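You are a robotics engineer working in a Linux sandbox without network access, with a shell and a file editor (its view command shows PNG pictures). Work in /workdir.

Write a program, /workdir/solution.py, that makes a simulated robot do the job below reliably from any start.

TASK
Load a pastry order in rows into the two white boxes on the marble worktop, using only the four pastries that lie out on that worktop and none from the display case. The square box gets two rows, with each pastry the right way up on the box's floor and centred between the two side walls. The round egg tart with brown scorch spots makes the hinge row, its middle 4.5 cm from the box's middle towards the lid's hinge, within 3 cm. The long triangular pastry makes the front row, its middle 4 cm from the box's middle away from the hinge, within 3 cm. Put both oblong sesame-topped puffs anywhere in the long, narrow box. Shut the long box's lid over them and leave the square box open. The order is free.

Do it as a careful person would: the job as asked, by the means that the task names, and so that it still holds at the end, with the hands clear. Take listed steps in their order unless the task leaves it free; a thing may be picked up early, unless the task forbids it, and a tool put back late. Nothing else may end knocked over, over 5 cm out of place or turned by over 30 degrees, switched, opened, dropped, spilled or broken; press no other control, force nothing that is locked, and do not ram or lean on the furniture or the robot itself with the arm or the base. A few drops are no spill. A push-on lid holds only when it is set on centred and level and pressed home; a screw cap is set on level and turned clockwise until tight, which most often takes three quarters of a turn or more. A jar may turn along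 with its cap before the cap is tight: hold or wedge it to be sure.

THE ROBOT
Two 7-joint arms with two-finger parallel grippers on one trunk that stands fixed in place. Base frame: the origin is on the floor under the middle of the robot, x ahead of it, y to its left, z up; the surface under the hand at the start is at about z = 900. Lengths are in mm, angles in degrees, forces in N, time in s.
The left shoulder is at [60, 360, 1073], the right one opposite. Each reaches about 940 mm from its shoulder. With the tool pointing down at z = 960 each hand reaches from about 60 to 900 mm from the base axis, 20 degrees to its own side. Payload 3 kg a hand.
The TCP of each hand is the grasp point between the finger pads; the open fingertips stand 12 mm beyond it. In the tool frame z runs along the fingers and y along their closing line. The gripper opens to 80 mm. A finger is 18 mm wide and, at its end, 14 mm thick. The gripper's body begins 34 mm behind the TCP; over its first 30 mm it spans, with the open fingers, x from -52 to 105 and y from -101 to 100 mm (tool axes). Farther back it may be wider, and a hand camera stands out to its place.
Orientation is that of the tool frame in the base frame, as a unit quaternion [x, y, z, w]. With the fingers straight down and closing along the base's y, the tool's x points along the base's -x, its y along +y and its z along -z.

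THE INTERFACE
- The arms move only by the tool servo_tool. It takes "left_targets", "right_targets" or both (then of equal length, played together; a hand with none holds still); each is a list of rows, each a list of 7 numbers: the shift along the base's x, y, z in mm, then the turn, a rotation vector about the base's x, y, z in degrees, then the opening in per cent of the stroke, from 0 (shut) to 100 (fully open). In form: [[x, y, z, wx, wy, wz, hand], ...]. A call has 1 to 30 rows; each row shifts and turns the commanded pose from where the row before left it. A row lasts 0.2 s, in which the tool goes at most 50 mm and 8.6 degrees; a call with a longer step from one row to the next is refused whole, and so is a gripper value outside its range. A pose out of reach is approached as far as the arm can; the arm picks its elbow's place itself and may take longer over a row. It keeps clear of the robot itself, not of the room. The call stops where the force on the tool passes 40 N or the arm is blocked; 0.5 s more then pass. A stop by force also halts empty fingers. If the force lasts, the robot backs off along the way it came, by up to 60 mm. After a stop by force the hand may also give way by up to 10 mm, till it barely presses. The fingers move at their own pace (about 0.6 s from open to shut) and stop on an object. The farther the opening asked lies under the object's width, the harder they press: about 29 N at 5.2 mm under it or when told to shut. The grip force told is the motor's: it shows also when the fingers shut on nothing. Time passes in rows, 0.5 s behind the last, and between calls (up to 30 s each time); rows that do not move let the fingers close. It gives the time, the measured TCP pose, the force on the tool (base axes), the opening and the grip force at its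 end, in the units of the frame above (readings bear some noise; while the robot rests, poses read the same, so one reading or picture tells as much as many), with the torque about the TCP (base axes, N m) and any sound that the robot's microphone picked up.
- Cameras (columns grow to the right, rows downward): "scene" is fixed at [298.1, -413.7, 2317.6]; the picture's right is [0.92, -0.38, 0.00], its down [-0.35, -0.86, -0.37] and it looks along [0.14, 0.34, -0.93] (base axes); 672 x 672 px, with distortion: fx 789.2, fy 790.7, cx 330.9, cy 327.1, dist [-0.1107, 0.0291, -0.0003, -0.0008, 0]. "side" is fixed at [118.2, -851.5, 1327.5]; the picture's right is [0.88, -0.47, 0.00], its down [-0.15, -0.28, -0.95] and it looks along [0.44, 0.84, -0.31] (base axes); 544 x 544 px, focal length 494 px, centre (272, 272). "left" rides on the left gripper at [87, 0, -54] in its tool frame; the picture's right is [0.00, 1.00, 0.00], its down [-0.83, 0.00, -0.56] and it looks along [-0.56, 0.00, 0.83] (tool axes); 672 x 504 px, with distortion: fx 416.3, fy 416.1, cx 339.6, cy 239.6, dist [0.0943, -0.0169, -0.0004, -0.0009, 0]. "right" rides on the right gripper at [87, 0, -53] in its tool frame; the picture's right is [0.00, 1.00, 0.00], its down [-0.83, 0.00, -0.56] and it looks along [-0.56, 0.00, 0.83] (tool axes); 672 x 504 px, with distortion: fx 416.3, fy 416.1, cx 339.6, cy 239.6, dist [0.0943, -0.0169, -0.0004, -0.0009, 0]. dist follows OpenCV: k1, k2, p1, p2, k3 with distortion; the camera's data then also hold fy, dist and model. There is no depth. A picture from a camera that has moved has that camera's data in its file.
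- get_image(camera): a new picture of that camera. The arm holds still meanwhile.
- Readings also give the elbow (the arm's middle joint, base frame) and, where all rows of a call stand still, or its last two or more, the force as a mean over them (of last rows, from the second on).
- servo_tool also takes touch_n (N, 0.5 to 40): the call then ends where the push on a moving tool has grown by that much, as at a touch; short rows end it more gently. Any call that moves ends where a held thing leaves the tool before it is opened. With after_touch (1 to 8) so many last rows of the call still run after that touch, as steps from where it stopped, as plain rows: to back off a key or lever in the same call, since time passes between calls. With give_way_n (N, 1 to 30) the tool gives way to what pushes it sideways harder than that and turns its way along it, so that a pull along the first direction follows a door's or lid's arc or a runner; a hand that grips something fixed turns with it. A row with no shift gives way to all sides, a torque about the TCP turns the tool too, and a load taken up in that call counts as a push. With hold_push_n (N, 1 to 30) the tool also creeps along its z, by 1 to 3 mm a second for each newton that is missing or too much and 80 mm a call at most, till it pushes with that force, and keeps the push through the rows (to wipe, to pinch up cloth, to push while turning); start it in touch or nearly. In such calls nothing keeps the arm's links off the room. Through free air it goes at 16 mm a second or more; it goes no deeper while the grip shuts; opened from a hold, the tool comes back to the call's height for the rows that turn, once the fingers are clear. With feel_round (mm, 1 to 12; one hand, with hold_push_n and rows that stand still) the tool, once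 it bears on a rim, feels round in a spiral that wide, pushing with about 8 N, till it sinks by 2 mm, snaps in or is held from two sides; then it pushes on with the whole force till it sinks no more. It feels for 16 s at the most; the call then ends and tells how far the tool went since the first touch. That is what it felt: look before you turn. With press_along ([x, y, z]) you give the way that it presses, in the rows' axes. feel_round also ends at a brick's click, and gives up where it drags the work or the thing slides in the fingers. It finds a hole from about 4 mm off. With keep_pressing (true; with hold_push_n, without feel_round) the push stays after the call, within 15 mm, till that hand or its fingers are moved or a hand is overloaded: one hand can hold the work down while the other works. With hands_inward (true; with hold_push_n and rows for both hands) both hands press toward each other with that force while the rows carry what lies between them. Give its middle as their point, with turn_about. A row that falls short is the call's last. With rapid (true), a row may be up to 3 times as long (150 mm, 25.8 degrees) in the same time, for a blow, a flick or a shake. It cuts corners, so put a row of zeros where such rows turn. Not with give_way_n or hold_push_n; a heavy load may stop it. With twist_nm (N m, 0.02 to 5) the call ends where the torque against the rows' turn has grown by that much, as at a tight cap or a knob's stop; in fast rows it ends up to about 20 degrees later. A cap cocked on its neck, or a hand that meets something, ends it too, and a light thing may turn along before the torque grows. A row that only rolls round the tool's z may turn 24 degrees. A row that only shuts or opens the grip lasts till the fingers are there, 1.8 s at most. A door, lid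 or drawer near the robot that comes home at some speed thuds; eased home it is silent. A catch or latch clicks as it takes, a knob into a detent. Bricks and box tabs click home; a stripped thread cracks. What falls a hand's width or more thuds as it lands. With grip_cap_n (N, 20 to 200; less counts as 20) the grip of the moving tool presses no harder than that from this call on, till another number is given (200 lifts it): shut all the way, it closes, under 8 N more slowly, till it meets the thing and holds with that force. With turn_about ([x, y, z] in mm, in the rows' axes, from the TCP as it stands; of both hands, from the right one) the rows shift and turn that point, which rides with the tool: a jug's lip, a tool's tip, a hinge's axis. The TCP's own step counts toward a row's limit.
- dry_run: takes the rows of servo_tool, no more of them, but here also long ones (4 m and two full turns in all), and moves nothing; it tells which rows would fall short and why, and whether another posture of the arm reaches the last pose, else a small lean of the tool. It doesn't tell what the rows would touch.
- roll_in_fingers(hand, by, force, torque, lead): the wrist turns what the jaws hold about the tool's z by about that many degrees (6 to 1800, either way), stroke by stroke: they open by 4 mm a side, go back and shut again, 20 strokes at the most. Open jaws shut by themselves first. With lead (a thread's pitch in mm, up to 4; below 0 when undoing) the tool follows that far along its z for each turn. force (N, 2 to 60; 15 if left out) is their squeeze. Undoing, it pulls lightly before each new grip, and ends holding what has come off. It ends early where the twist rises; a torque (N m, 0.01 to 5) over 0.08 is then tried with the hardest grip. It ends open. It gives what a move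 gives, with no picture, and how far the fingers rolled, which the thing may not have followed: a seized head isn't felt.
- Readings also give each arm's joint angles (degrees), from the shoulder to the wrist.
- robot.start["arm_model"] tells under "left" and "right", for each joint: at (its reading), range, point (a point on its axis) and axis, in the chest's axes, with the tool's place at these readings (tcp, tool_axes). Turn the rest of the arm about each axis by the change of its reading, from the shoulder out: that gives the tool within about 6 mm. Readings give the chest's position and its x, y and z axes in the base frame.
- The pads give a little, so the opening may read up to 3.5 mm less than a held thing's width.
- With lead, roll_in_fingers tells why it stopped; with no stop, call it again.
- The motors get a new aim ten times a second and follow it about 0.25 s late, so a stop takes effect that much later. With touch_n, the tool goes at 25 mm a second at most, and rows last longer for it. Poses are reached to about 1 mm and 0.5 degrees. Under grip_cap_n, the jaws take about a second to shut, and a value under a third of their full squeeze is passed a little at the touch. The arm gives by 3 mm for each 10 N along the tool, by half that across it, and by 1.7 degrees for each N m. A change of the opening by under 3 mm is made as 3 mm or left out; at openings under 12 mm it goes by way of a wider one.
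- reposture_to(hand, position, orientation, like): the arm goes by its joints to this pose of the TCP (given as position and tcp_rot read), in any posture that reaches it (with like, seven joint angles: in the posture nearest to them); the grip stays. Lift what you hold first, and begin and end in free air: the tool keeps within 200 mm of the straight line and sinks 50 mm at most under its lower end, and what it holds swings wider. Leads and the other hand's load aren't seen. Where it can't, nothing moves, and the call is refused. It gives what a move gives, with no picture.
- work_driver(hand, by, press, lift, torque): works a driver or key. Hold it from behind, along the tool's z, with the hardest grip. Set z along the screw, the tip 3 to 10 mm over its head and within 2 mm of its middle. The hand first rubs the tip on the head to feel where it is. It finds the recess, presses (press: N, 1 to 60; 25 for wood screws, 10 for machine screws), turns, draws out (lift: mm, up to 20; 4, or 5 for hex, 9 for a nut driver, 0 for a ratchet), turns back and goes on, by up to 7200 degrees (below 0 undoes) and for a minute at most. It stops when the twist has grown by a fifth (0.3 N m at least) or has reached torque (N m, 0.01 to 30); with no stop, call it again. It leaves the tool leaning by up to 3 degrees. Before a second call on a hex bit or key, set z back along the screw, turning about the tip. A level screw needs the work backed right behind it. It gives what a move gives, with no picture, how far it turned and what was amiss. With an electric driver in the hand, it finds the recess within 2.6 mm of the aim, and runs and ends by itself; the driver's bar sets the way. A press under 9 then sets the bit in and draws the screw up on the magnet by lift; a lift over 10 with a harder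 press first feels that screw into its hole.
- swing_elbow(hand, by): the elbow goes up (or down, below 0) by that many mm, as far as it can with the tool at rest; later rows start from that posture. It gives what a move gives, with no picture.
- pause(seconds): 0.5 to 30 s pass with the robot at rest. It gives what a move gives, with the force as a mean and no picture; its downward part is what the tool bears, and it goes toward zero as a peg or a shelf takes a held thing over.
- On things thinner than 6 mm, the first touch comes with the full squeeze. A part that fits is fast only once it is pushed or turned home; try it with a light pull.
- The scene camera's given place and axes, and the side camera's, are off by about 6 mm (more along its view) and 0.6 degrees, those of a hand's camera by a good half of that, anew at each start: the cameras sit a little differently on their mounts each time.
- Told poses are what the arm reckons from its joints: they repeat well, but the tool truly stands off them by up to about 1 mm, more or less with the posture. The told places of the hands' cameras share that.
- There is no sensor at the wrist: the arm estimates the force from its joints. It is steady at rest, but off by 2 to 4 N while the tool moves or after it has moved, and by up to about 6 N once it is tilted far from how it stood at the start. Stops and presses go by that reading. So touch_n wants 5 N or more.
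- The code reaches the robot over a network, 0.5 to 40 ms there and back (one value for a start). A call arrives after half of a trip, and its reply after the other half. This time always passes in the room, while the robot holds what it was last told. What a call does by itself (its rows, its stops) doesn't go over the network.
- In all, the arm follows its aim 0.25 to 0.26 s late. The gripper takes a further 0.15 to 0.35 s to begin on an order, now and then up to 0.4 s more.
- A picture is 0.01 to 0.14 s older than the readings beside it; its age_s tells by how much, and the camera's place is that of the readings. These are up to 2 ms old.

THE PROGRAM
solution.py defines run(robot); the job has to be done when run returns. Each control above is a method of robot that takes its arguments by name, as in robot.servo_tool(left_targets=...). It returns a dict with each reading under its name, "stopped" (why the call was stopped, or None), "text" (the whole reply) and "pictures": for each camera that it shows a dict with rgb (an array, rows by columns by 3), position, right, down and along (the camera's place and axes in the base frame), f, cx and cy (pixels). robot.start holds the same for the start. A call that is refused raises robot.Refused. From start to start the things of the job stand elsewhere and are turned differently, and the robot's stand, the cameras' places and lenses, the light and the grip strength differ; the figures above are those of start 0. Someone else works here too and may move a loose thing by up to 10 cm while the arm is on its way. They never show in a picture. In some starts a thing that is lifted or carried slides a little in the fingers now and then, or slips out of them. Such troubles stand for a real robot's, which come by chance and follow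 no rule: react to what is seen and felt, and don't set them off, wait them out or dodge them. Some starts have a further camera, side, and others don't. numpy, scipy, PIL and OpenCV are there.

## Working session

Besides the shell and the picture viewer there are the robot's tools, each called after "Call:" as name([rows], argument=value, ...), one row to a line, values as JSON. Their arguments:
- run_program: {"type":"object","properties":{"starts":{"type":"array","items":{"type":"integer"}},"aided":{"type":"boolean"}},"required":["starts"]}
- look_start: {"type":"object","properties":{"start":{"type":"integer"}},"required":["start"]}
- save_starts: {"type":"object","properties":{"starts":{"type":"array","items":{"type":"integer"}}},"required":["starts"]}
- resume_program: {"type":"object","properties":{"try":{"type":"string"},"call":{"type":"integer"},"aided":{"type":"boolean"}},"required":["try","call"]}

Start 0 reads:
time_s: 0.0
left_position: [606.7, 215.1, 1229.7]
left_tcp_rot: [-0.001, 1.0, 0.0, 0.0]
left_ft_force: [0.0, 0.0, 0.0]
left_ft_torque: [0.0, 0.0, 0.0]
left_finger_gap: 80.0
left_grasp_force: 0.0
left_joint angles: [10.2, 0.9, 4.8, 94.0, -0.1, 85.1, 15.0]
left_elbow: [145.1, 338.0, 1388.1]
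right_position: [500.8, -224.0, 1237.2]
right_tcp_rot: [0.0, 1.0, 0.002, 0.001]
right_ft_force: [0.0, 0.0, 0.0]
right_ft_torque: [0.0, 0.0, 0.0]
right_finger_gap: 80.0
right_grasp_force: 0.1
right_joint angles: [6.9, -17.9, 8.5, 113.3, 2.8, 84.3, 14.8]
right_elbow: [39.2, -349.9, 1399.1]
chest position: [0.1, -0.1, 1073.0]
chest axes: [[1.0, 0.0004, 0.0], [-0.0004, 1.0, 0.0], [0.0, 0.0, 1.0]]
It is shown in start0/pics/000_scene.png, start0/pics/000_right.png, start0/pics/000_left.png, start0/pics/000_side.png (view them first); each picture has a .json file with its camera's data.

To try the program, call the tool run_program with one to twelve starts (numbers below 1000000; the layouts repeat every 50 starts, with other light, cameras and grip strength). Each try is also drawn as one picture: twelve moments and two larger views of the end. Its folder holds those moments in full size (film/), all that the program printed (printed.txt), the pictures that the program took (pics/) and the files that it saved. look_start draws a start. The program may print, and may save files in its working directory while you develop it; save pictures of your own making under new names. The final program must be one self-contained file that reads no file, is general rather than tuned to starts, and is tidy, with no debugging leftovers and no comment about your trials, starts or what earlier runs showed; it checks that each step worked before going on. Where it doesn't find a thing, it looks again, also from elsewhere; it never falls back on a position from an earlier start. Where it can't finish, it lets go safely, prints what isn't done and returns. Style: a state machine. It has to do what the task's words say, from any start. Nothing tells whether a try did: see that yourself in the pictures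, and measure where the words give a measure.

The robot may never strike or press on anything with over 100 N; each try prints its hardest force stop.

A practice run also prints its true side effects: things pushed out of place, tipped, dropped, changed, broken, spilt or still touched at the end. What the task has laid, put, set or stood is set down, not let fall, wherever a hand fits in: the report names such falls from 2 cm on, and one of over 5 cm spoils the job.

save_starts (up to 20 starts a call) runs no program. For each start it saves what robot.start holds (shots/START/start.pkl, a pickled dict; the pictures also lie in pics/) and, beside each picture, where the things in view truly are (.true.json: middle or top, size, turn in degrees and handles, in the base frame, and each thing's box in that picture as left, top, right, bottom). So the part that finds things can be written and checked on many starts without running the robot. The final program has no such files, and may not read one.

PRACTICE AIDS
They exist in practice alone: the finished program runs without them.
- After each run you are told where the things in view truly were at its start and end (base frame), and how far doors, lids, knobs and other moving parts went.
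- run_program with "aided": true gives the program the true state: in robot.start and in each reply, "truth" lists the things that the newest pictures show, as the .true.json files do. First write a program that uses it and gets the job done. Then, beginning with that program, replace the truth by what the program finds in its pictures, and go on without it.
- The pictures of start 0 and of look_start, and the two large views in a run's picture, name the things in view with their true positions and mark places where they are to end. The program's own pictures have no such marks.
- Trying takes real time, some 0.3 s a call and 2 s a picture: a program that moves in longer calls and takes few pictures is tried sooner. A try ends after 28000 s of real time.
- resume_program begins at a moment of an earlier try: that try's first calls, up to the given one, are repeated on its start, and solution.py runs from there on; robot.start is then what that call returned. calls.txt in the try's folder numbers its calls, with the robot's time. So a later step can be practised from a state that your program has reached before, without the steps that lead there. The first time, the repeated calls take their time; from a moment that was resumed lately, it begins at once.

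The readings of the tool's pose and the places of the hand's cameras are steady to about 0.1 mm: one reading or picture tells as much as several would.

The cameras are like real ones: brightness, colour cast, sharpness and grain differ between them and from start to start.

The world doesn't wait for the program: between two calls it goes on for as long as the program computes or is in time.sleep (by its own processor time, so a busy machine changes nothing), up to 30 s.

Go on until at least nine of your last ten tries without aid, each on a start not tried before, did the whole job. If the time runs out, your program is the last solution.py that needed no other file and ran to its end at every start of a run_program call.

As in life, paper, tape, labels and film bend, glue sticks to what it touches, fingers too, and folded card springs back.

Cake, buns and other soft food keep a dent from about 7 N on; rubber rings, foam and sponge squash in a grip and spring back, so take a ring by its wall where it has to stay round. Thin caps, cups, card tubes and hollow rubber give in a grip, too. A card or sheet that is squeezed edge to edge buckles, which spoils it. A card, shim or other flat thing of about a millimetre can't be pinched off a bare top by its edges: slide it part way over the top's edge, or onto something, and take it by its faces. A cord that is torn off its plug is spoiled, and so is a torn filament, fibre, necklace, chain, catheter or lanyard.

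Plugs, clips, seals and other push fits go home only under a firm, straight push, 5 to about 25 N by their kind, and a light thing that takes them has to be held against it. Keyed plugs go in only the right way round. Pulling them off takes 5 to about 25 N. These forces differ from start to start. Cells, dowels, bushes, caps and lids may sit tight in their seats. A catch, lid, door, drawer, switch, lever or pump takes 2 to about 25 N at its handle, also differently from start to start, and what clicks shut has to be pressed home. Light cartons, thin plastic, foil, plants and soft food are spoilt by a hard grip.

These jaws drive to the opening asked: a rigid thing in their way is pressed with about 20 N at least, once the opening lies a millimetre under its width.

```bash
cd /workdir; ls -laR . | head -50; cat start0/pics/*.json; nproc; free -g; python3 -c "import cv2, scipy, numpy; print(cv2.__version__, scipy.__version__, numpy.__version__)"; pip list 2>/dev/null | head -80
```

```text
.:
total 16
drwxr-xr-x  4 agent agent 4096 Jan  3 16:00 .
drwxr-xr-x 22 root  root  4096 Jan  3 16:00 ..
drwxr-xr-x  2 agent agent 4096 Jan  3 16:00 pics
drwxr-xr-x  3 agent agent 4096 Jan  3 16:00 start0

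./pics:
total 8
drwxr-xr-x 2 agent agent 4096 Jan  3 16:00 .
drwxr-xr-x 4 agent agent 4096 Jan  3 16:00 ..

./start0:
total 12
drwxr-xr-x 3 agent agent 4096 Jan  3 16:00 .
drwxr-xr-x 4 agent agent 4096 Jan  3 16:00 ..
drwxr-xr-x 2 agent agent 4096 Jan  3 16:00 pics

./start0/pics:
total 1996
drwxr-xr-x 2 agent agent   4096 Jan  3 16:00 .
drwxr-xr-x 3 agent agent   4096 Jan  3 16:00 ..
-rw-r--r-- 1 agent agent    273 Jan  1  1970 000_left.json
-rw-r--r-- 1 agent agent 435865 Jan  1  1970 000_left.png
-rw-r--r-- 1 agent agent    273 Jan  1  1970 000_right.json
-rw-r--r-- 1 agent agent 398552 Jan  1  1970 000_right.png
-rw-r--r-- 1 agent agent    276 Jan  1  1970 000_scene.json
-rw-r--r-- 1 agent agent 720801 Jan  1  1970 000_scene.png
-rw-r--r-- 1 agent agent    197 Jan  1  1970 000_side.json
-rw-r--r-- 1 agent agent 455576 Jan  1  1970 000_side.png
{"position": [520.8, 215.8, 1282.3], "right": [-0.0006, 1.0, 0.0001], "down": [0.8274, 0.0004, 0.5616], "along": [0.5616, 0.0004, -0.8274], "f": 416.3, "cx": 339.6, "cy": 239.6, "fy": 416.1, "dist": [0.0943, -0.0169, -0.0004, -0.0009, 0], "model": "radial", "age_s": 0.032}{"position": [413.2, -224.2, 1290.3], "right": [0.0007, 1.0, 0.0029], "down": [0.8261, -0.0022, 0.5635], "along": [0.5635, 0.002, -0.8261], "f": 416.3, "cx": 339.6, "cy": 239.6, "fy": 416.1, "dist": [0.0943, -0.0169, -0.0004, -0.0009, 0], "model": "radial", "age_s": 0.022}{"position": [298.1, -413.7, 2317.6], "right": [0.9246, -0.381, 0.0], "down": [-0.3537, -0.8583, -0.3718], "along": [0.1416, 0.3437, -0.9283], "f": 789.2, "cx": 330.9, "cy": 327.1, "fy": 790.7, "dist": [-0.1107, 0.0291, -0.0003, -0.0008, 0], "model": "radial", "age_s": 0.051}{"position": [118.2, -851.5, 1327.5], "right": [0.8847, -0.4662, 0.0], "down": [-0.1451, -0.2753, -0.9504], "along": [0.4431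, 0.8407, -0.3112], "f": 494.2, "cx": 272.0, "cy": 272.0, "age_s": 0.025}2
               total        used        free      shared  buff/cache   available
Mem:               3           0           3           0           0           3
Swap:              0           0           0
4.12.0 1.16.1 2.3.5
```

View /workdir/start0/pics/000_scene.png

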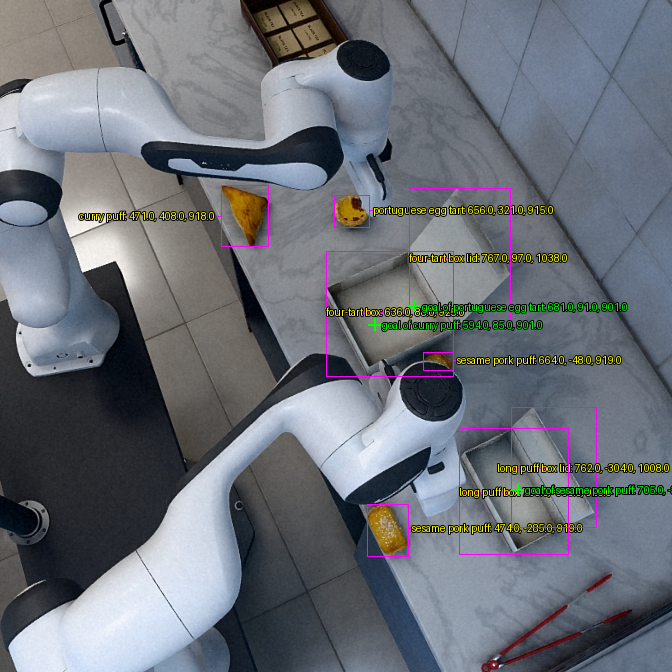

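View /workdir/start0/pics/000_right.png

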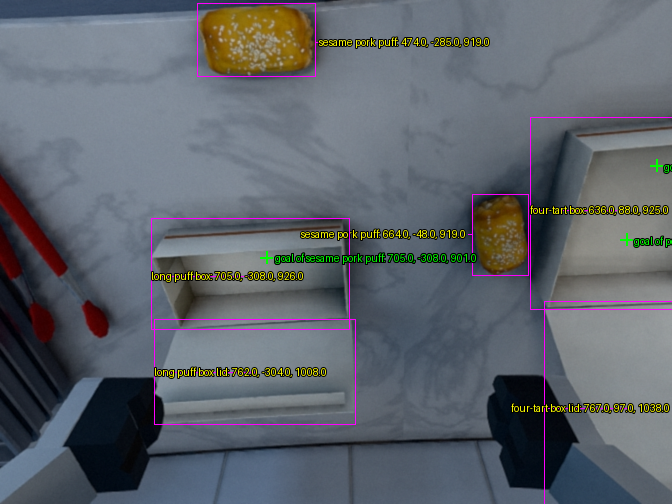

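View /workdir/start0/pics/000_left.png

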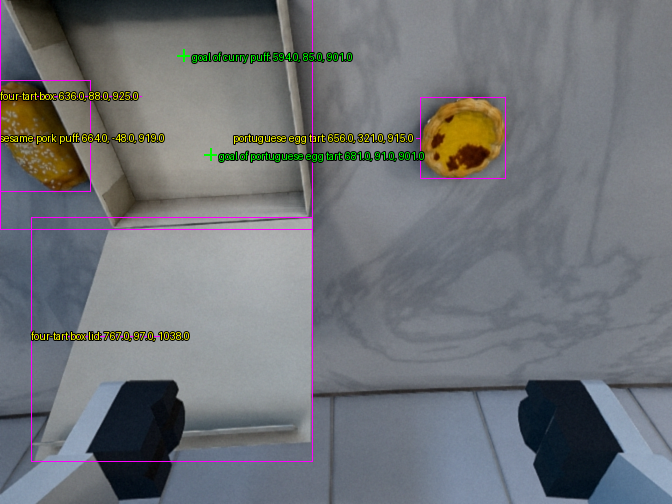

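View /workdir/start0/pics/000_side.png

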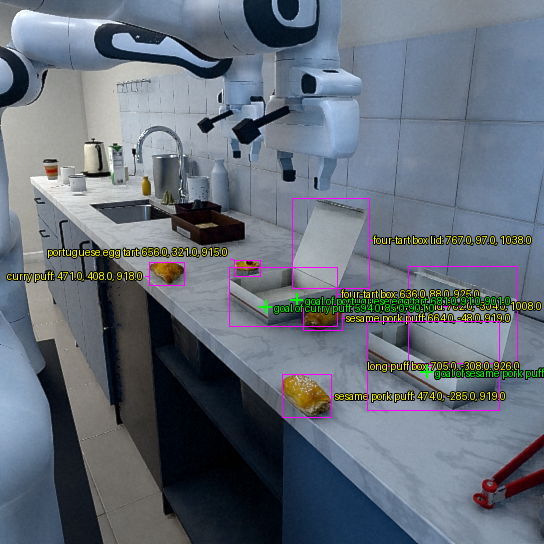

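Call:
save_starts(starts=[0,1,2,3,4,5,6,7,8,9,10,11,12,13,14,15,16,17,18,19])

```text
shots/0: start.pkl, pics/000_scene.true.json, pics/000_right.true.json, pics/000_left.true.json, pics/000_side.true.json
shots/1: start.pkl, pics/000_scene.true.json, pics/000_right.true.json, pics/000_left.true.json, pics/000_side.true.json
shots/2: start.pkl, pics/000_scene.true.json, pics/000_right.true.json, pics/000_left.true.json, pics/000_side.true.json
shots/3: start.pkl, pics/000_scene.true.json, pics/000_right.true.json, pics/000_left.true.json, pics/000_side.true.json
shots/4: start.pkl, pics/000_scene.true.json, pics/000_right.true.json, pics/000_left.true.json, pics/000_side.true.json
shots/5: start.pkl, pics/000_scene.true.json, pics/000_right.true.json, pics/000_left.true.json, pics/000_side.true.json
shots/6: start.pkl, pics/000_scene.true.json, pics/000_right.true.json, pics/000_left.true.json, pics/000_side.true.json
shots/7: start.pkl, pics/000_scene.true.json, pics/000_right.true.json, pics/000_left.true.json, pics/000_side.true.json
shots/8: start.pkl, pics/000_scene.true.json, pics/000_right.true.json, pics/000_left.true.json, pics/000_side.true.json
shots/9: start.pkl, pics/000_scene.true.json, pics/000_right.true.json, pics/000_left.true.json, pics/000_side.true.json
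shots/10: start.pkl, pics/000_scene.true.json, pics/000_right.true.json, pics/000_left.true.json, pics/000_side.true.json
shots/11: start.pkl, pics/000_scene.true.json, pics/000_right.true.json, pics/000_left.true.json, pics/000_side.true.json
shots/12: start.pkl, pics/000_scene.true.json, pics/000_right.true.json, pics/000_left.true.json, pics/000_side.true.json
shots/13: start.pkl, pics/000_scene.true.json, pics/000_right.true.json, pics/000_left.true.json, pics/000_side.true.json
shots/14: start.pkl, pics/000_scene.true.json, pics/000_right.true.json, pics/000_left.true.json, pics/000_side.true.json
shots/15: start.pkl, pics/000_scene.true.json, pics/000_right.true.json, pics/000_left.true.json, pics/000_side.true.json
shots/16: start.pkl, pics/000_scene.true.json, pics/000_right.true.json, pics/000_left.true.json, pics/000_side.true.json
shots/17: start.pkl, pics/000_scene.true.json, pics/000_right.true.json, pics/000_left.true.json, pics/000_side.true.json
shots/18: start.pkl, pics/000_scene.true.json, pics/000_right.true.json, pics/000_left.true.json, pics/000_side.true.json
shots/19: start.pkl, pics/000_scene.true.json, pics/000_right.true.json, pics/000_left.true.json, pics/000_side.true.json
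```

```bash
cd /workdir; ls shots shots/0 shots/0/pics; cat shots/0/pics/000_scene.true.json; echo; python3 -c "
import pickle
s=pickle.load(open('shots/0/start.pkl','rb'))
for k,v in s.items():
    if k=='pictures':
        for c,p in v.items(): print(c,{a:(b if a!='rgb' else b.shape) for a,b in p.items()})
    else: print(k,':',v)
"
```

```text
shots:
0
1
10
11
12
13
14
15
16
17
18
19
2
3
4
5
6
7
8
9

shots/0:
pics
start.pkl

shots/0/pics:
000_left.json
000_left.png
000_left.true.json
000_right.json
000_right.png
000_right.true.json
000_scene.json
000_scene.png
000_scene.true.json
000_side.json
000_side.png
000_side.true.json
{"time_s": 0.0, "things": [{"name": "portuguese egg tart", "centre": [656.0, 321.0, 915.0], "size": [72.0, 72.0, 31.0], "yaw": -117.0, "tilt": 0, "foot_top_z": [900.0, 931.0], "box": [334, 195, 369, 227]}, {"name": "four-tart box", "top": [636.0, 88.0, 901.0], "size": [172.0, 172.0], "yaw": -86.0}, {"name": "curry puff", "centre": [471.0, 408.0, 918.0], "size": [155.0, 76.0, 36.0], "yaw": -86.0, "tilt": 0, "foot_top_z": [900.0, 936.0], "box": [221, 185, 268, 246]}, {"name": "sesame pork puff", "centre": [664.0, -48.0, 919.0], "size": [91.0, 47.0, 39.0], "yaw": -162.0, "tilt": 0, "foot_top_z": [900.0, 939.0], "box": [423, 352, 453, 370]}, {"name": "long puff box", "top": [705.0, -308.0, 901.0], "size": [182.0, 92.0], "yaw": -86.0}, {"name": "sesame pork puff", "centre": [474.0, -285.0, 919.0], "size": [88.0, 48.0, 38.0], "yaw": -87.0, "tilt": 0, "foot_top_z": [900.0, 938.0], "box": [367, 504, 408, 556]}, {"name": "long puff box lid", "centre": [762.0, -304.0, 1008.0], "moves": "turns", "axis": [-0.07, 1.0, 0.0], "pivot": [755.0, -304.0, 953.0], "now": 98.0, "shut_open": [0.0, 115.0], "box": [511, 407, 596, 527]}, {"name": "four-tart box lid", "centre":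 [767.0, 97.0, 1038.0], "moves": "turns", "axis": [-0.07, 1.0, 0.0], "pivot": [726.0, 95.0, 951.0], "now": 115.0, "shut_open": [0.0, 115.0], "box": [409, 188, 510, 329]}, {"name": "four-tart box", "centre": [636.0, 88.0, 925.0], "size": [180.0, 180.0, 50.0], "yaw": -86.0, "tilt": 0, "foot_top_z": [900.0, 950.0], "box": [326, 251, 453, 376]}, {"name": "long puff box", "centre": [705.0, -308.0, 926.0], "size": [190.0, 100.0, 52.0], "yaw": -86.0, "tilt": 0, "foot_top_z": [900.0, 952.0], "box": [459, 428, 568, 554]}]}
stopped : None
text : time_s: 0.0
left_position: [606.7, 215.1, 1229.7]
left_tcp_rot: [-0.001, 1.0, 0.0, 0.0]
left_ft_force: [0.0, 0.0, 0.0]
left_ft_torque: [0.0, 0.0, 0.0]
left_finger_gap: 80.0
left_grasp_force: 0.0
left_joint angles: [10.2, 0.9, 4.8, 94.0, -0.1, 85.1, 15.0]
left_elbow: [145.1, 338.0, 1388.1]
right_position: [500.8, -224.0, 1237.2]
right_tcp_rot: [0.0, 1.0, 0.002, 0.001]
right_ft_force: [0.0, 0.0, 0.0]
right_ft_torque: [0.0, 0.0, 0.0]
right_finger_gap: 80.0
right_grasp_force: 0.1
right_joint angles: [6.9, -17.9, 8.5, 113.3, 2.8, 84.3, 14.8]
right_elbow: [39.2, -349.9, 1399.1]
chest position: [0.1, -0.1, 1073.0]
chest axes: [[1.0, 0.0004, 0.0], [-0.0004, 1.0, 0.0], [0.0, 0.0, 1.0]]
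time_s : 0.0
left_position : [606.7, 215.1, 1229.7]
left_tcp_rot : [-0.001, 1.0, 0.0, 0.0]
left_ft_force : [0.0, 0.0, 0.0]
left_ft_torque : [0.0, 0.0, 0.0]
left_finger_gap : 80.0
left_grasp_force : 0.0
left_joint angles : [10.2, 0.9, 4.8, 94.0, -0.1, 85.1, 15.0]
left_elbow : [145.1, 338.0, 1388.1]
right_position : [500.8, -224.0, 1237.2]
right_tcp_rot : [0.0, 1.0, 0.002, 0.001]
right_ft_force : [0.0, 0.0, 0.0]
right_ft_torque : [0.0, 0.0, 0.0]
right_finger_gap : 80.0
right_grasp_force : 0.1
right_joint angles : [6.9, -17.9, 8.5, 113.3, 2.8, 84.3, 14.8]
right_elbow : [39.2, -349.9, 1399.1]
chest position : [0.1, -0.1, 1073.0]
chest axes : [[1.0, 0.0004, 0.0], [-0.0004, 1.0, 0.0], [0.0, 0.0, 1.0]]
scene {'position': array([ 298.1, -413.7, 2317.6]), 'right': array([ 0.9246, -0.381 ,  0.    ]), 'down': array([-0.3537, -0.8583, -0.3718]), 'along': array([ 0.1416,  0.3437, -0.9283]), 'f': 789.2, 'cx': 330.9, 'cy': 327.1, 'fy': 790.7, 'dist': array([-0.1107,  0.0291, -0.0003, -0.0008,  0.    ]), 'model': 'radial', 'age_s': 0.051, 'rgb': (672, 672, 3)}
right {'position': array([ 413.2, -224.2, 1290.3]), 'right': array([7.0e-04, 1.0e+00, 2.9e-03]), 'down': array([ 0.8261, -0.0022,  0.5635]), 'along': array([ 0.5635,  0.002 , -0.8261]), 'f': 416.3, 'cx': 339.6, 'cy': 239.6, 'fy': 416.1, 'dist': array([ 0.0943, -0.0169, -0.0004, -0.0009,  0.    ]), 'model': 'radial', 'age_s': 0.022, 'rgb': (504, 672, 3)}
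left {'position': array([ 520.8,  215.8, 1282.3]), 'right': array([-6.e-04,  1.e+00,  1.e-04]), 'down': array([8.274e-01, 4.000e-04, 5.616e-01]), 'along': array([ 5.616e-01,  4.000e-04, -8.274e-01]), 'f': 416.3, 'cx': 339.6, 'cy': 239.6, 'fy': 416.1, 'dist': array([ 0.0943, -0.0169, -0.0004, -0.0009,  0.    ]), 'model': 'radial', 'age_s': 0.032, 'rgb': (504, 672, 3)}
side {'position': array([ 118.2, -851.5, 1327.5]), 'right': array([ 0.8847, -0.4662,  0.    ]), 'down': array([-0.1451, -0.2753, -0.9504]), 'along': array([ 0.4431,  0.8407, -0.3112]), 'f': 494.2, 'cx': 272.0, 'cy': 272.0, 'age_s': 0.025, 'rgb': (544, 544, 3)}
arm_model : {'left': {'at': [10.16, 0.95, 4.76, 93.98, -0.08, 85.08, 14.96], 'range': [[-164.0, 164.0], [-99.0, 99.0], [-164.0, 164.0], [6.0, 174.0], [-164.0, 164.0], [-33.0, 179.0], [-209.0, 119.0]], 'point': [[60.0, 360.0, 0.0], [60.0, 360.0, 0.0], [65.2, 359.1, 316.0], [144.9, 337.8, 314.6], [521.4, 237.6, 363.8], [521.4, 237.6, 363.8], [606.5, 215.0, 256.8]], 'axis': [[0.0, 0.0, -1.0], [0.1763, 0.9843, 0.0], [-0.0163, 0.0029, -0.9999], [0.2573, 0.9663, -0.0014], [-0.9627, 0.2565, 0.0859], [0.2574, 0.9663, 0.0001], [0.0001, -0.0001, 1.0]], 'slides': [False, False, False, False, False, False, False], 'tcp': [606.4, 215.0, 156.8], 'tool_axes': [[-1.0, -0.0007, 0.0001], [-0.0007, 1.0, 0.0001], [-0.0001, 0.0001, -1.0]]}, 'right': {'at': [6.86, -17.93, 8.55, 113.27, 2.76, 84.33, 14.77], 'range': [[-164.0, 164.0], [-99.0, 99.0], [-164.0, 164.0], [6.0, 174.0], [-164.0, 164.0], [-33.0, 179.0], [-209.0, 119.0]], 'point': [[60.0, -360.0, 0.0], [60.0, -360.0, 0.0], [-36.6, -371.6, 300.7], [39.0, -350.2, 325.8], [415.3, -247.2, 370.8], [415.3, -247.2, 370.8], [500.7, -224.5, 264.1]], 'axis': [[0.0, 0.0, 1.0], [-0.1195, 0.9928, 0.0], [-0.3056, -0.0368, 0.9514],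 [-0.2586, 0.9649, -0.0458], [0.9626, 0.2534, -0.0963], [-0.2544, 0.9671, 0.0021], [0.0019, 0.0027, -1.0]], 'slides': [False, False, False, False, False, False, False], 'tcp': [500.8, -224.2, 164.1], 'tool_axes': [[-1.0, 0.0006, -0.0019], [0.0005, 1.0, 0.0027], [0.0019, 0.0027, -1.0]]}}
```

```bash
cd /workdir; mkdir -p dev; cat > dev/list.py <<'E'
import json,glob,sys,pickle,os
for s in sorted(int(os.path.basename(p)) for p in glob.glob('shots/*')):
    seen={}
    for f in sorted(glob.glob(f'shots/{s}/pics/*.true.json')):
        for t in json.load(open(f))['things']:
            k=(t['name'],tuple(t.get('centre',t.get('top'))))
            seen[k]=t
    st=pickle.load(open(f'shots/{s}/start.pkl','rb'))
    print('==',s,st['left_position'],st['right_position'],list(st['pictures']), st['pictures']['scene']['position'], st['chest position'])
    for k in sorted(seen):
        t=seen[k]
        if 'top' in t: continue
        if 'moves' in t: print('   ',t['name'],t['centre'],t['pivot'],t['axis'],t['now'],t['shut_open'])
        else: print('   ',t['name'],t['centre'],t['size'],t['yaw'],t['tilt'],t['foot_top_z'])
E
python3 dev/list.py
```

```text
== 0 [606.7, 215.1, 1229.7] [500.8, -224.0, 1237.2] ['scene', 'right', 'left', 'side'] [ 298.1 -413.7 2317.6] [0.1, -0.1, 1073.0]
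    curry puff [471.0, 408.0, 918.0] [155.0, 76.0, 36.0] -86.0 0 [900.0, 936.0]
    four-tart box [636.0, 88.0, 925.0] [180.0, 180.0, 50.0] -86.0 0 [900.0, 950.0]
    four-tart box lid [767.0, 97.0, 1038.0] [726.0, 95.0, 951.0] [-0.07, 1.0, 0.0] 115.0 [0.0, 115.0]
    long puff box [705.0, -308.0, 926.0] [190.0, 100.0, 52.0] -86.0 0 [900.0, 952.0]
    long puff box lid [762.0, -304.0, 1008.0] [755.0, -304.0, 953.0] [-0.07, 1.0, 0.0] 98.0 [0.0, 115.0]
    portuguese egg tart [656.0, 321.0, 915.0] [72.0, 72.0, 31.0] -117.0 0 [900.0, 931.0]
    sesame pork puff [474.0, -285.0, 919.0] [88.0, 48.0, 38.0] -87.0 0 [900.0, 938.0]
    sesame pork puff [664.0, -48.0, 919.0] [91.0, 47.0, 39.0] -162.0 0 [900.0, 939.0]
== 1 [638.3, 284.9, 1184.5] [517.3, -205.2, 1195.4] ['scene', 'right', 'left', 'side'] [  31.4  288.9 2265.1] [-0.0, 0.1, 1072.9]
    curry puff [542.0, 428.0, 918.0] [155.0, 76.0, 36.0] -89.0 0 [900.0, 936.0]
    four-tart box [580.0, 166.0, 925.0] [180.0, 180.0, 50.0] 53.0 0 [900.0, 950.0]
    four-tart box lid [476.0, 245.0, 1038.0] [508.0, 220.0, 951.0] [-0.6, -0.8, 0.0] 115.0 [0.0, 115.0]
    long puff box [640.0, -162.0, 926.0] [190.0, 100.0, 52.0] 104.0 0 [900.0, 952.0]
    long puff box lid [584.0, -176.0, 1008.0] [591.0, -174.0, 953.0] [0.24, -0.97, 0.0] 98.0 [0.0, 115.0]
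    portuguese egg tart [656.0, 402.0, 915.0] [72.0, 72.0, 31.0] -17.0 0 [900.0, 931.0]
    sesame pork puff [423.0, -236.0, 919.0] [88.0, 48.0, 38.0] -42.0 0 [900.0, 938.0]
    sesame pork puff [436.0, -43.0, 919.0] [91.0, 47.0, 39.0] 50.0 0 [900.0, 939.0]
    tongs [579.0, -360.0, 915.0] [269.0, 45.0, 30.0] 1.0 0 [900.0, 930.0]
== 2 [436.8, 319.8, 1164.9] [482.8, -47.2, 1272.7] ['scene', 'right', 'left', 'side'] [ 545.8  -49.1 1936.7] [0.0, 0.1, 1073.0]
    curry puff [479.0, 437.0, 918.0] [155.0, 76.0, 36.0] -88.0 0 [900.0, 936.0]
    four-tart box [664.0, 340.0, 925.0] [180.0, 180.0, 50.0] -176.0 0 [900.0, 950.0]
    four-tart box lid [674.0, 209.0, 1038.0] [671.0, 249.0, 951.0] [1.0, 0.08, 0.0] 115.0 [0.0, 115.0]
    long puff box [707.0, 51.0, 926.0] [190.0, 100.0, 52.0] 120.0 0 [900.0, 952.0]
    long puff box lid [657.0, 22.0, 1008.0] [663.0, 26.0, 953.0] [0.5, -0.87, 0.0] 98.0 [0.0, 115.0]
    portuguese egg tart [644.0, 502.0, 915.0] [72.0, 72.0, 31.0] 82.0 0 [900.0, 931.0]
    sesame pork puff [489.0, 169.0, 919.0] [91.0, 47.0, 39.0] 143.0 0 [900.0, 939.0]
    sesame pork puff [554.0, -131.0, 919.0] [88.0, 48.0, 38.0] -52.0 0 [900.0, 938.0]
== 3 [403.5, 334.8, 1251.0] [638.7, -166.5, 1228.3] ['scene', 'right', 'left', 'side'] [ 431.8  308.8 1998.8] [0.0, -0.1, 1073.1]
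    curry puff [538.0, 551.0, 918.0] [155.0, 76.0, 36.0] -89.0 0 [900.0, 936.0]
    four-tart box [691.0, 407.0, 925.0] [180.0, 180.0, 50.0] -90.0 0 [900.0, 950.0]
    long puff box [715.0, -79.0, 926.0] [190.0, 100.0, 52.0] 72.0 0 [900.0, 952.0]
    long puff box lid [660.0, -61.0, 1008.0] [667.0, -63.0, 953.0] [-0.31, -0.95, 0.0] 98.0 [0.0, 115.0]
    portuguese egg tart [711.0, 570.0, 915.0] [72.0, 72.0, 31.0] -173.0 0 [900.0, 931.0]
    sesame pork puff [469.0, 2.0, 919.0] [91.0, 47.0, 39.0] 56.0 0 [900.0, 939.0]
    sesame pork puff [610.0, -232.0, 919.0] [88.0, 48.0, 38.0] -5.0 0 [900.0, 938.0]
    tongs [694.0, -376.0, 915.0] [269.0, 45.0, 30.0] 1.0 0 [900.0, 930.0]
== 4 [542.4, 306.1, 1178.6] [556.3, -185.8, 1182.2] ['scene', 'right', 'left', 'side'] [ -80.4 1466.6 2021.2] [-0.1, -0.1, 1073.0]
    curry puff [476.0, 307.0, 918.0] [155.0, 76.0, 36.0] -93.0 0 [900.0, 936.0]
    four-tart box [624.0, 257.0, 925.0] [180.0, 180.0, 50.0] 87.0 0 [900.0, 950.0]
    four-tart box lid [493.0, 264.0, 1038.0] [534.0, 262.0, 951.0] [-0.06, -1.0, 0.0] 115.0 [0.0, 115.0]
    long puff box [624.0, -159.0, 926.0] [190.0, 100.0, 52.0] 179.0 0 [900.0, 952.0]
    long puff box lid [623.0, -216.0, 1008.0] [623.0, -209.0, 953.0] [1.0, -0.02, 0.0] 98.0 [0.0, 115.0]
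    portuguese egg tart [537.0, 525.0, 915.0] [72.0, 72.0, 31.0] -122.0 0 [900.0, 931.0]
    sesame pork puff [438.0, 10.0, 919.0] [88.0, 48.0, 38.0] 112.0 0 [900.0, 938.0]
    sesame pork puff [595.0, 102.0, 919.0] [91.0, 47.0, 39.0] 91.0 0 [900.0, 939.0]
    tongs [588.0, -324.0, 915.0] [269.0, 45.0, 30.0] -3.0 0 [900.0, 930.0]
== 5 [593.1, 296.4, 1183.3] [465.3, -137.8, 1270.3] ['scene', 'right', 'left', 'side'] [ 553.4  287.9 2041.4] [0.1, -0.0, 1073.1]
    curry puff [593.0, 563.0, 918.0] [155.0, 76.0, 36.0] -97.0 0 [900.0, 936.0]
    four-tart box [598.0, 235.0, 925.0] [180.0, 180.0, 50.0] 76.0 0 [900.0, 950.0]
    four-tart box lid [471.0, 266.0, 1038.0] [510.0, 257.0, 951.0] [-0.24, -0.97, 0.0] 115.0 [0.0, 115.0]
    long puff box [629.0, 14.0, 926.0] [190.0, 100.0, 52.0] -176.0 0 [900.0, 952.0]
    long puff box lid [633.0, -43.0, 1008.0] [633.0, -36.0, 953.0] [1.0, 0.07, 0.0] 98.0 [0.0, 115.0]
    portuguese egg tart [740.0, 377.0, 915.0] [72.0, 72.0, 31.0] -92.0 0 [900.0, 931.0]
    sesame pork puff [523.0, -211.0, 919.0] [91.0, 47.0, 39.0] 124.0 0 [900.0, 939.0]
    sesame pork puff [634.0, -249.0, 919.0] [88.0, 48.0, 38.0] -47.0 0 [900.0, 938.0]
    tongs [541.0, -348.0, 915.0] [269.0, 45.0, 30.0] -7.0 0 [900.0, 930.0]
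== 6 [537.0, 446.1, 1235.3] [545.1, -126.1, 1169.3] ['scene', 'right', 'left', 'side'] [ 847.2  211.1 2057.4] [-0.0, -0.1, 1073.0]
    curry puff [533.0, 590.0, 918.0] [155.0, 76.0, 36.0] -87.0 0 [900.0, 936.0]
    four-tart box [611.0, 399.0, 925.0] [180.0, 180.0, 50.0] -87.0 0 [900.0, 950.0]
    four-tart box lid [741.0, 406.0, 1038.0] [701.0, 404.0, 951.0] [-0.05, 1.0, 0.0] 115.0 [0.0, 115.0]
    long puff box [685.0, -93.0, 926.0] [190.0, 100.0, 52.0] -20.0 0 [900.0, 952.0]
    long puff box lid [705.0, -39.0, 1008.0] [702.0, -46.0, 953.0] [-0.94, 0.34, 0.0] 98.0 [0.0, 115.0]
    portuguese egg tart [648.0, 611.0, 915.0] [72.0, 72.0, 31.0] 147.0 0 [900.0, 931.0]
    sesame pork puff [532.0, 207.0, 919.0] [91.0, 47.0, 39.0] -104.0 0 [900.0, 939.0]
    sesame pork puff [552.0, -344.0, 919.0] [88.0, 48.0, 38.0] -105.0 0 [900.0, 938.0]
    tongs [649.0, -246.0, 915.0] [269.0, 45.0, 30.0] 3.0 0 [900.0, 930.0]
== 7 [521.8, 156.1, 1163.0] [490.3, -281.6, 1267.4] ['scene', 'right', 'left', 'side'] [ 481.7  270.2 2002.7] [0.0, 0.1, 1072.9]
    curry puff [483.0, 436.0, 918.0] [155.0, 76.0, 36.0] -92.0 0 [900.0, 936.0]
    four-tart box [666.0, 105.0, 925.0] [180.0, 180.0, 50.0] -113.0 0 [900.0, 950.0]
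    four-tart box lid [786.0, 55.0, 1038.0] [749.0, 70.0, 951.0] [0.38, 0.92, 0.0] 115.0 [0.0, 115.0]
    long puff box [671.0, -258.0, 926.0] [190.0, 100.0, 52.0] -92.0 0 [900.0, 952.0]
    long puff box lid [729.0, -260.0, 1008.0] [722.0, -260.0, 953.0] [0.03, 1.0, 0.0] 98.0 [0.0, 115.0]
    portuguese egg tart [676.0, 324.0, 915.0] [72.0, 72.0, 31.0] 170.0 0 [900.0, 931.0]
    sesame pork puff [462.0, -9.0, 919.0] [91.0, 47.0, 39.0] -158.0 0 [900.0, 939.0]
    sesame pork puff [546.0, -386.0, 919.0] [88.0, 48.0, 38.0] 85.0 0 [900.0, 938.0]
    tongs [619.0, -482.0, 915.0] [269.0, 45.0, 30.0] -2.0 0 [900.0, 930.0]
== 8 [401.0, 443.9, 1182.4] [484.0, -34.6, 1232.5] ['scene', 'right', 'left', 'side'] [ 601.3  457.5 1962.7] [0.1, -0.2, 1073.0]
    curry puff [428.0, 460.0, 918.0] [155.0, 76.0, 36.0] -84.0 0 [900.0, 936.0]
    four-tart box [610.0, 386.0, 925.0] [180.0, 180.0, 50.0] 83.0 0 [900.0, 950.0]
    four-tart box lid [480.0, 402.0, 1038.0] [520.0, 397.0, 951.0] [-0.13, -0.99, 0.0] 115.0 [0.0, 115.0]
    long puff box [661.0, 152.0, 926.0] [190.0, 100.0, 52.0] 22.0 0 [900.0, 952.0]
    long puff box lid [640.0, 205.0, 1008.0] [643.0, 198.0, 953.0] [-0.93, -0.37, 0.0] 98.0 [0.0, 115.0]
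    portuguese egg tart [616.0, 612.0, 915.0] [72.0, 72.0, 31.0] -100.0 0 [900.0, 931.0]
    sesame pork puff [508.0, -100.0, 919.0] [91.0, 47.0, 39.0] -44.0 0 [900.0, 939.0]
    sesame pork puff [658.0, -60.0, 919.0] [88.0, 48.0, 38.0] 29.0 0 [900.0, 938.0]
    tongs [659.0, -210.0, 915.0] [269.0, 45.0, 30.0] 6.0 0 [900.0, 930.0]
== 9 [559.8, 414.9, 1217.4] [478.5, -80.4, 1216.9] ['scene', 'right', 'left', 'side'] [ 566.8  611.  2307.6] [0.0, -0.0, 1073.0]
    curry puff [457.0, 421.0, 918.0] [155.0, 76.0, 36.0] -91.0 0 [900.0, 936.0]
    four-tart box [664.0, 351.0, 925.0] [180.0, 180.0, 50.0] 72.0 0 [900.0, 950.0]
    four-tart box lid [539.0, 391.0, 1038.0] [577.0, 378.0, 951.0] [-0.3, -0.95, 0.0] 115.0 [0.0, 115.0]
    long puff box [698.0, -77.0, 926.0] [190.0, 100.0, 52.0] 6.0 0 [900.0, 952.0]
    long puff box lid [692.0, -20.0, 1008.0] [693.0, -27.0, 953.0] [-0.99, -0.11, 0.0] 98.0 [0.0, 115.0]
    portuguese egg tart [589.0, 572.0, 915.0] [72.0, 72.0, 31.0] 49.0 0 [900.0, 931.0]
    sesame pork puff [492.0, -208.0, 919.0] [88.0, 48.0, 38.0] 130.0 0 [900.0, 938.0]
    sesame pork puff [673.0, 93.0, 919.0] [91.0, 47.0, 39.0] -138.0 0 [900.0, 939.0]
    tea bag sachet [724.0, 678.0, 910.0] [66.0, 70.0, 5.0] -92.0 0 [908.0, 913.0]
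    tongs [600.0, -312.0, 915.0] [269.0, 45.0, 30.0] -1.0 0 [900.0, 930.0]
== 10 [415.3, 357.2, 1178.5] [334.7, -29.0, 1177.3] ['scene', 'right', 'left', 'side'] [ 418.7   46.5 2294.9] [-0.0, -0.0, 1073.0]
    curry puff [486.0, 546.0, 918.0] [155.0, 76.0, 36.0] -84.0 0 [900.0, 936.0]
    four-tart box [506.0, 330.0, 925.0] [180.0, 180.0, 50.0] -2.0 0 [900.0, 950.0]
    four-tart box lid [512.0, 461.0, 1038.0] [510.0, 420.0, 951.0] [-1.0, 0.04, 0.0] 115.0 [0.0, 115.0]
    long puff box [572.0, 109.0, 926.0] [190.0, 100.0, 52.0] 114.0 0 [900.0, 952.0]
    long puff box lid [519.0, 86.0, 1008.0] [525.0, 88.0, 953.0] [0.4, -0.92, 0.0] 98.0 [0.0, 115.0]
    portuguese egg tart [593.0, 569.0, 915.0] [72.0, 72.0, 31.0] 107.0 0 [900.0, 931.0]
    sesame pork puff [402.0, -4.0, 919.0] [88.0, 48.0, 38.0] 152.0 0 [900.0, 938.0]
    sesame pork puff [552.0, -114.0, 919.0] [91.0, 47.0, 39.0] 145.0 0 [900.0, 939.0]
    tongs [584.0, -270.0, 915.0] [269.0, 45.0, 30.0] 6.0 0 [900.0, 930.0]
== 11 [632.7, 132.3, 1192.1] [526.2, -418.2, 1238.0] ['scene', 'right', 'left', 'side'] [ 193.5 -132.6 2003.1] [0.0, 0.0, 1073.2]
    curry puff [465.0, 323.0, 918.0] [155.0, 76.0, 36.0] -97.0 0 [900.0, 936.0]
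    four-tart box [568.0, 18.0, 925.0] [180.0, 180.0, 50.0] -97.0 0 [900.0, 950.0]
    four-tart box lid [698.0, 2.0, 1038.0] [658.0, 7.0, 951.0] [0.12, 0.99, 0.0] 115.0 [0.0, 115.0]
    long puff box [559.0, -384.0, 926.0] [190.0, 100.0, 52.0] -97.0 0 [900.0, 952.0]
    long puff box lid [616.0, -391.0, 1008.0] [610.0, -390.0, 953.0] [0.12, 0.99, 0.0] 98.0 [0.0, 115.0]
    portuguese egg tart [657.0, 243.0, 915.0] [72.0, 72.0, 31.0] 12.0 0 [900.0, 931.0]
    sesame pork puff [352.0, -399.0, 919.0] [88.0, 48.0, 38.0] 176.0 0 [900.0, 938.0]
    sesame pork puff [410.0, -244.0, 919.0] [91.0, 47.0, 39.0] 119.0 0 [900.0, 939.0]
    tongs [487.0, -603.0, 915.0] [269.0, 45.0, 30.0] -7.0 0 [900.0, 930.0]
== 12 [469.6, 274.8, 1235.1] [578.2, -158.8, 1185.2] ['scene', 'right', 'left', 'side'] [ 576.6  216.3 2038.1] [-0.0, -0.0, 1073.1]
    curry puff [517.0, 401.0, 918.0] [155.0, 76.0, 36.0] -91.0 0 [900.0, 936.0]
    four-tart box [600.0, 154.0, 925.0] [180.0, 180.0, 50.0] 92.0 0 [900.0, 950.0]
    four-tart box lid [469.0, 149.0, 1038.0] [510.0, 150.0, 951.0] [0.04, -1.0, 0.0] 115.0 [0.0, 115.0]
    long puff box [638.0, -216.0, 926.0] [190.0, 100.0, 52.0] 34.0 0 [900.0, 952.0]
    long puff box lid [606.0, -168.0, 1008.0] [610.0, -173.0, 953.0] [-0.83, -0.56, 0.0] 98.0 [0.0, 115.0]
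    portuguese egg tart [711.0, 519.0, 915.0] [72.0, 72.0, 31.0] 149.0 0 [900.0, 931.0]
    sesame pork puff [463.0, -183.0, 919.0] [88.0, 48.0, 38.0] -6.0 0 [900.0, 938.0]
    sesame pork puff [492.0, -27.0, 919.0] [91.0, 47.0, 39.0] -76.0 0 [900.0, 939.0]
    tongs [597.0, -373.0, 915.0] [269.0, 45.0, 30.0] -1.0 0 [900.0, 930.0]
== 13 [503.1, 371.8, 1242.4] [502.6, -112.4, 1259.7] ['scene', 'right', 'left', 'side'] [ 681.2  535.2 1946.1] [-0.1, -0.0, 1072.9]
    curry puff [417.0, 493.0, 918.0] [155.0, 76.0, 36.0] -88.0 0 [900.0, 936.0]
    four-tart box [594.0, 278.0, 925.0] [180.0, 180.0, 50.0] -165.0 0 [900.0, 950.0]
    four-tart box lid [627.0, 151.0, 1038.0] [617.0, 190.0, 951.0] [0.97, 0.25, 0.0] 115.0 [0.0, 115.0]
    long puff box [699.0, -17.0, 926.0] [190.0, 100.0, 52.0] -51.0 0 [900.0, 952.0]
    long puff box lid [744.0, 19.0, 1008.0] [739.0, 15.0, 953.0] [-0.62, 0.78, 0.0] 98.0 [0.0, 115.0]
    portuguese egg tart [598.0, 542.0, 915.0] [72.0, 72.0, 31.0] 179.0 0 [900.0, 931.0]
    sesame pork puff [450.0, -50.0, 919.0] [88.0, 48.0, 38.0] 107.0 0 [900.0, 938.0]
    sesame pork puff [455.0, 71.0, 919.0] [91.0, 47.0, 39.0] 97.0 0 [900.0, 939.0]
    tongs [614.0, -262.0, 915.0] [269.0, 45.0, 30.0] 2.0 0 [900.0, 930.0]
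== 14 [573.3, 193.9, 1196.1] [545.1, -203.7, 1200.1] ['scene', 'right', 'left', 'side'] [ 733.5  531.7 2272.4] [-0.0, -0.0, 1072.7]
    curry puff [546.0, 481.0, 918.0] [155.0, 76.0, 36.0] -93.0 0 [900.0, 936.0]
    four-tart box [699.0, 138.0, 925.0] [180.0, 180.0, 50.0] -6.0 0 [900.0, 950.0]
    four-tart box lid [712.0, 268.0, 1038.0] [708.0, 228.0, 951.0] [-0.99, 0.1, 0.0] 115.0 [0.0, 115.0]
    long puff box [724.0, -200.0, 926.0] [190.0, 100.0, 52.0] 43.0 0 [900.0, 952.0]
    long puff box lid [685.0, -158.0, 1008.0] [690.0, -163.0, 953.0] [-0.73, -0.68, 0.0] 98.0 [0.0, 115.0]
    portuguese egg tart [763.0, 402.0, 915.0] [72.0, 72.0, 31.0] 177.0 0 [900.0, 931.0]
    sesame pork puff [491.0, -207.0, 919.0] [91.0, 47.0, 39.0] 180.0 0 [900.0, 939.0]
    sesame pork puff [548.0, -334.0, 919.0] [88.0, 48.0, 38.0] -72.0 0 [900.0, 938.0]
    tongs [617.0, -454.0, 915.0] [269.0, 45.0, 30.0] -3.0 0 [900.0, 930.0]
== 15 [436.8, 335.0, 1266.4] [598.6, -106.1, 1174.0] ['scene', 'right', 'left', 'side'] [ 598.7  516.1 2258.6] [-0.1, 0.2, 1073.0]
    curry puff [432.0, 372.0, 918.0] [155.0, 76.0, 36.0] -94.0 0 [900.0, 936.0]
    four-tart box [608.0, 282.0, 925.0] [180.0, 180.0, 50.0] -12.0 0 [900.0, 950.0]
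    four-tart box lid [636.0, 410.0, 1038.0] [627.0, 371.0, 951.0] [-0.98, 0.21, 0.0] 115.0 [0.0, 115.0]
    long puff box [638.0, -6.0, 926.0] [190.0, 100.0, 52.0] 96.0 0 [900.0, 952.0]
    long puff box lid [581.0, -13.0, 1008.0] [588.0, -12.0, 953.0] [0.11, -0.99, 0.0] 98.0 [0.0, 115.0]
    portuguese egg tart [649.0, 440.0, 915.0] [72.0, 72.0, 31.0] 10.0 0 [900.0, 931.0]
    sesame pork puff [412.0, -177.0, 919.0] [88.0, 48.0, 38.0] 138.0 0 [900.0, 938.0]
    sesame pork puff [543.0, -154.0, 919.0] [91.0, 47.0, 39.0] 155.0 0 [900.0, 939.0]
    tongs [544.0, -307.0, 915.0] [269.0, 45.0, 30.0] -4.0 0 [900.0, 930.0]
== 16 [365.6, 433.3, 1191.8] [604.7, -59.4, 1192.0] ['scene', 'right', 'left', 'side'] [ 484.   161.4 1960.2] [-0.2, -0.0, 1073.0]
    curry puff [446.0, 595.0, 918.0] [155.0, 76.0, 36.0] -89.0 0 [900.0, 936.0]
    four-tart box [599.0, 343.0, 925.0] [180.0, 180.0, 50.0] -79.0 0 [900.0, 950.0]
    four-tart box lid [727.0, 369.0, 1038.0] [688.0, 361.0, 951.0] [-0.2, 0.98, 0.0] 115.0 [0.0, 115.0]
    long puff box [638.0, 101.0, 926.0] [190.0, 100.0, 52.0] 96.0 0 [900.0, 952.0]
    long puff box lid [581.0, 96.0, 1008.0] [588.0, 96.0, 953.0] [0.1, -1.0, 0.0] 98.0 [0.0, 115.0]
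    portuguese egg tart [596.0, 535.0, 915.0] [72.0, 72.0, 31.0] 14.0 0 [900.0, 931.0]
    sesame pork puff [489.0, 120.0, 919.0] [88.0, 48.0, 38.0] -1.0 0 [900.0, 938.0]
    sesame pork puff [518.0, -43.0, 919.0] [91.0, 47.0, 39.0] 100.0 0 [900.0, 939.0]
    tongs [603.0, -250.0, 915.0] [269.0, 45.0, 30.0] 1.0 0 [900.0, 930.0]
== 17 [641.1, 257.2, 1267.1] [592.0, -186.1, 1235.8] ['scene', 'right', 'left', 'side'] [ 274.5  363.1 2045.1] [-0.1, -0.0, 1072.9]
    curry puff [355.0, 534.0, 918.0] [155.0, 76.0, 36.0] -83.0 0 [900.0, 936.0]
    four-tart box [649.0, 194.0, 925.0] [180.0, 180.0, 50.0] 91.0 0 [900.0, 950.0]
    four-tart box lid [519.0, 191.0, 1038.0] [559.0, 192.0, 951.0] [0.02, -1.0, 0.0] 115.0 [0.0, 115.0]
    long puff box [742.0, -157.0, 926.0] [190.0, 100.0, 52.0] -83.0 0 [900.0, 952.0]
    long puff box lid [799.0, -150.0, 1008.0] [792.0, -151.0, 953.0] [-0.12, 0.99, 0.0] 98.0 [0.0, 115.0]
    portuguese egg tart [535.0, 397.0, 915.0] [72.0, 72.0, 31.0] -133.0 0 [900.0, 931.0]
    sesame pork puff [452.0, -394.0, 919.0] [88.0, 48.0, 38.0] -64.0 0 [900.0, 938.0]
    sesame pork puff [506.0, -107.0, 919.0] [91.0, 47.0, 39.0] -114.0 0 [900.0, 939.0]
    tongs [724.0, -386.0, 915.0] [269.0, 45.0, 30.0] 7.0 0 [900.0, 930.0]
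== 18 [329.9, 410.7, 1196.6] [485.4, 14.7, 1217.1] ['scene', 'right', 'left', 'side'] [ 408.8  524.1 1975.9] [0.1, -0.0, 1072.9]
    curry puff [128.0, 757.0, 918.0] [155.0, 76.0, 36.0] -51.0 0 [900.0, 936.0]
    four-tart box [352.0, 527.0, 925.0] [180.0, 180.0, 50.0] 38.0 0 [900.0, 950.0]
    four-tart box lid [272.0, 631.0, 1038.0] [296.0, 599.0, 951.0] [-0.79, -0.61, 0.0] 115.0 [0.0, 115.0]
    long puff box [565.0, 333.0, 926.0] [190.0, 100.0, 52.0] -169.0 0 [900.0, 952.0]
    long puff box lid [575.0, 277.0, 1008.0] [574.0, 284.0, 953.0] [0.98, 0.19, 0.0] 98.0 [0.0, 115.0]
    portuguese egg tart [261.0, 760.0, 915.0] [72.0, 72.0, 31.0] -178.0 0 [900.0, 931.0]
    sesame pork puff [348.0, 307.0, 919.0] [91.0, 47.0, 39.0] 76.0 0 [900.0, 939.0]
    sesame pork puff [601.0, 145.0, 919.0] [88.0, 48.0, 38.0] 119.0 0 [900.0, 938.0]
    tongs [715.0, 91.0, 915.0] [269.0, 45.0, 30.0] 39.0 0 [900.0, 930.0]
== 19 [356.9, 473.2, 1211.7] [557.5, 62.2, 1178.9] ['scene', 'right', 'left', 'side'] [ 178.8   56.4 2303.1] [0.0, -0.0, 1072.9]
    curry puff [121.0, 732.0, 918.0] [155.0, 76.0, 36.0] -49.0 0 [900.0, 936.0]
    four-tart box [465.0, 539.0, 925.0] [180.0, 180.0, 50.0] 42.0 0 [900.0, 950.0]
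    four-tart box lid [376.0, 635.0, 1038.0] [404.0, 606.0, 951.0] [-0.74, -0.67, 0.0] 115.0 [0.0, 115.0]
    long puff box [673.0, 327.0, 926.0] [190.0, 100.0, 52.0] -43.0 0 [900.0, 952.0]
    long puff box lid [712.0, 369.0, 1008.0] [708.0, 364.0, 953.0] [-0.73, 0.69, 0.0] 98.0 [0.0, 115.0]
    portuguese egg tart [267.0, 730.0, 915.0] [72.0, 72.0, 31.0] 33.0 0 [900.0, 931.0]
    sesame pork puff [484.0, 219.0, 919.0] [88.0, 48.0, 38.0] 46.0 0 [900.0, 938.0]
    sesame pork puff [574.0, 290.0, 919.0] [91.0, 47.0, 39.0] -47.0 0 [900.0, 939.0]
    tongs [797.0, 134.0, 915.0] [269.0, 45.0, 30.0] 41.0 0 [900.0, 930.0]
```

```bash
cd /workdir; cat > dev/mont.py <<'E'
import sys,cv2,numpy as np
def mont(files,out,cols,scale=1.0,labels=None):
    ims=[cv2.imread(f) if isinstance(f,str) else f for f in files]
    h=max(i.shape[0] for i in ims);w=max(i.shape[1] for i in ims)
    rows=(len(ims)+cols-1)//cols
    M=np.zeros((rows*h,cols*w,3),np.uint8)
    for k,i in enumerate(ims):
        i=i.copy()
        if labels: cv2.putText(i,str(labels[k]),(5,25),0,0.8,(0,255,0),2)
        M[k//cols*h:k//cols*h+i.shape[0],k%cols*w:k%cols*w+i.shape[1]]=i
    if scale!=1: M=cv2.resize(M,None,fx=scale,fy=scale,interpolation=cv2.INTER_AREA)
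    cv2.imwrite(out,M)
if __name__=='__main__':
    mont(sys.argv[4:],sys.argv[1],int(sys.argv[2]),float(sys.argv[3]),[f.split('/')[-1] if 'shots' not in f else f.split('/')[1] for f in sys.argv[4:]])
E
python3 dev/mont.py dev/m1.png 3 0.9 shots/{1,2,3,4,5,6}/pics/000_scene.png; python3 dev/mont.py dev/m2.png 4 0.7 shots/{7,8,9,10,11,12,13,14,15,16,17,18}/pics/000_scene.png
```

```text
(no output)
```

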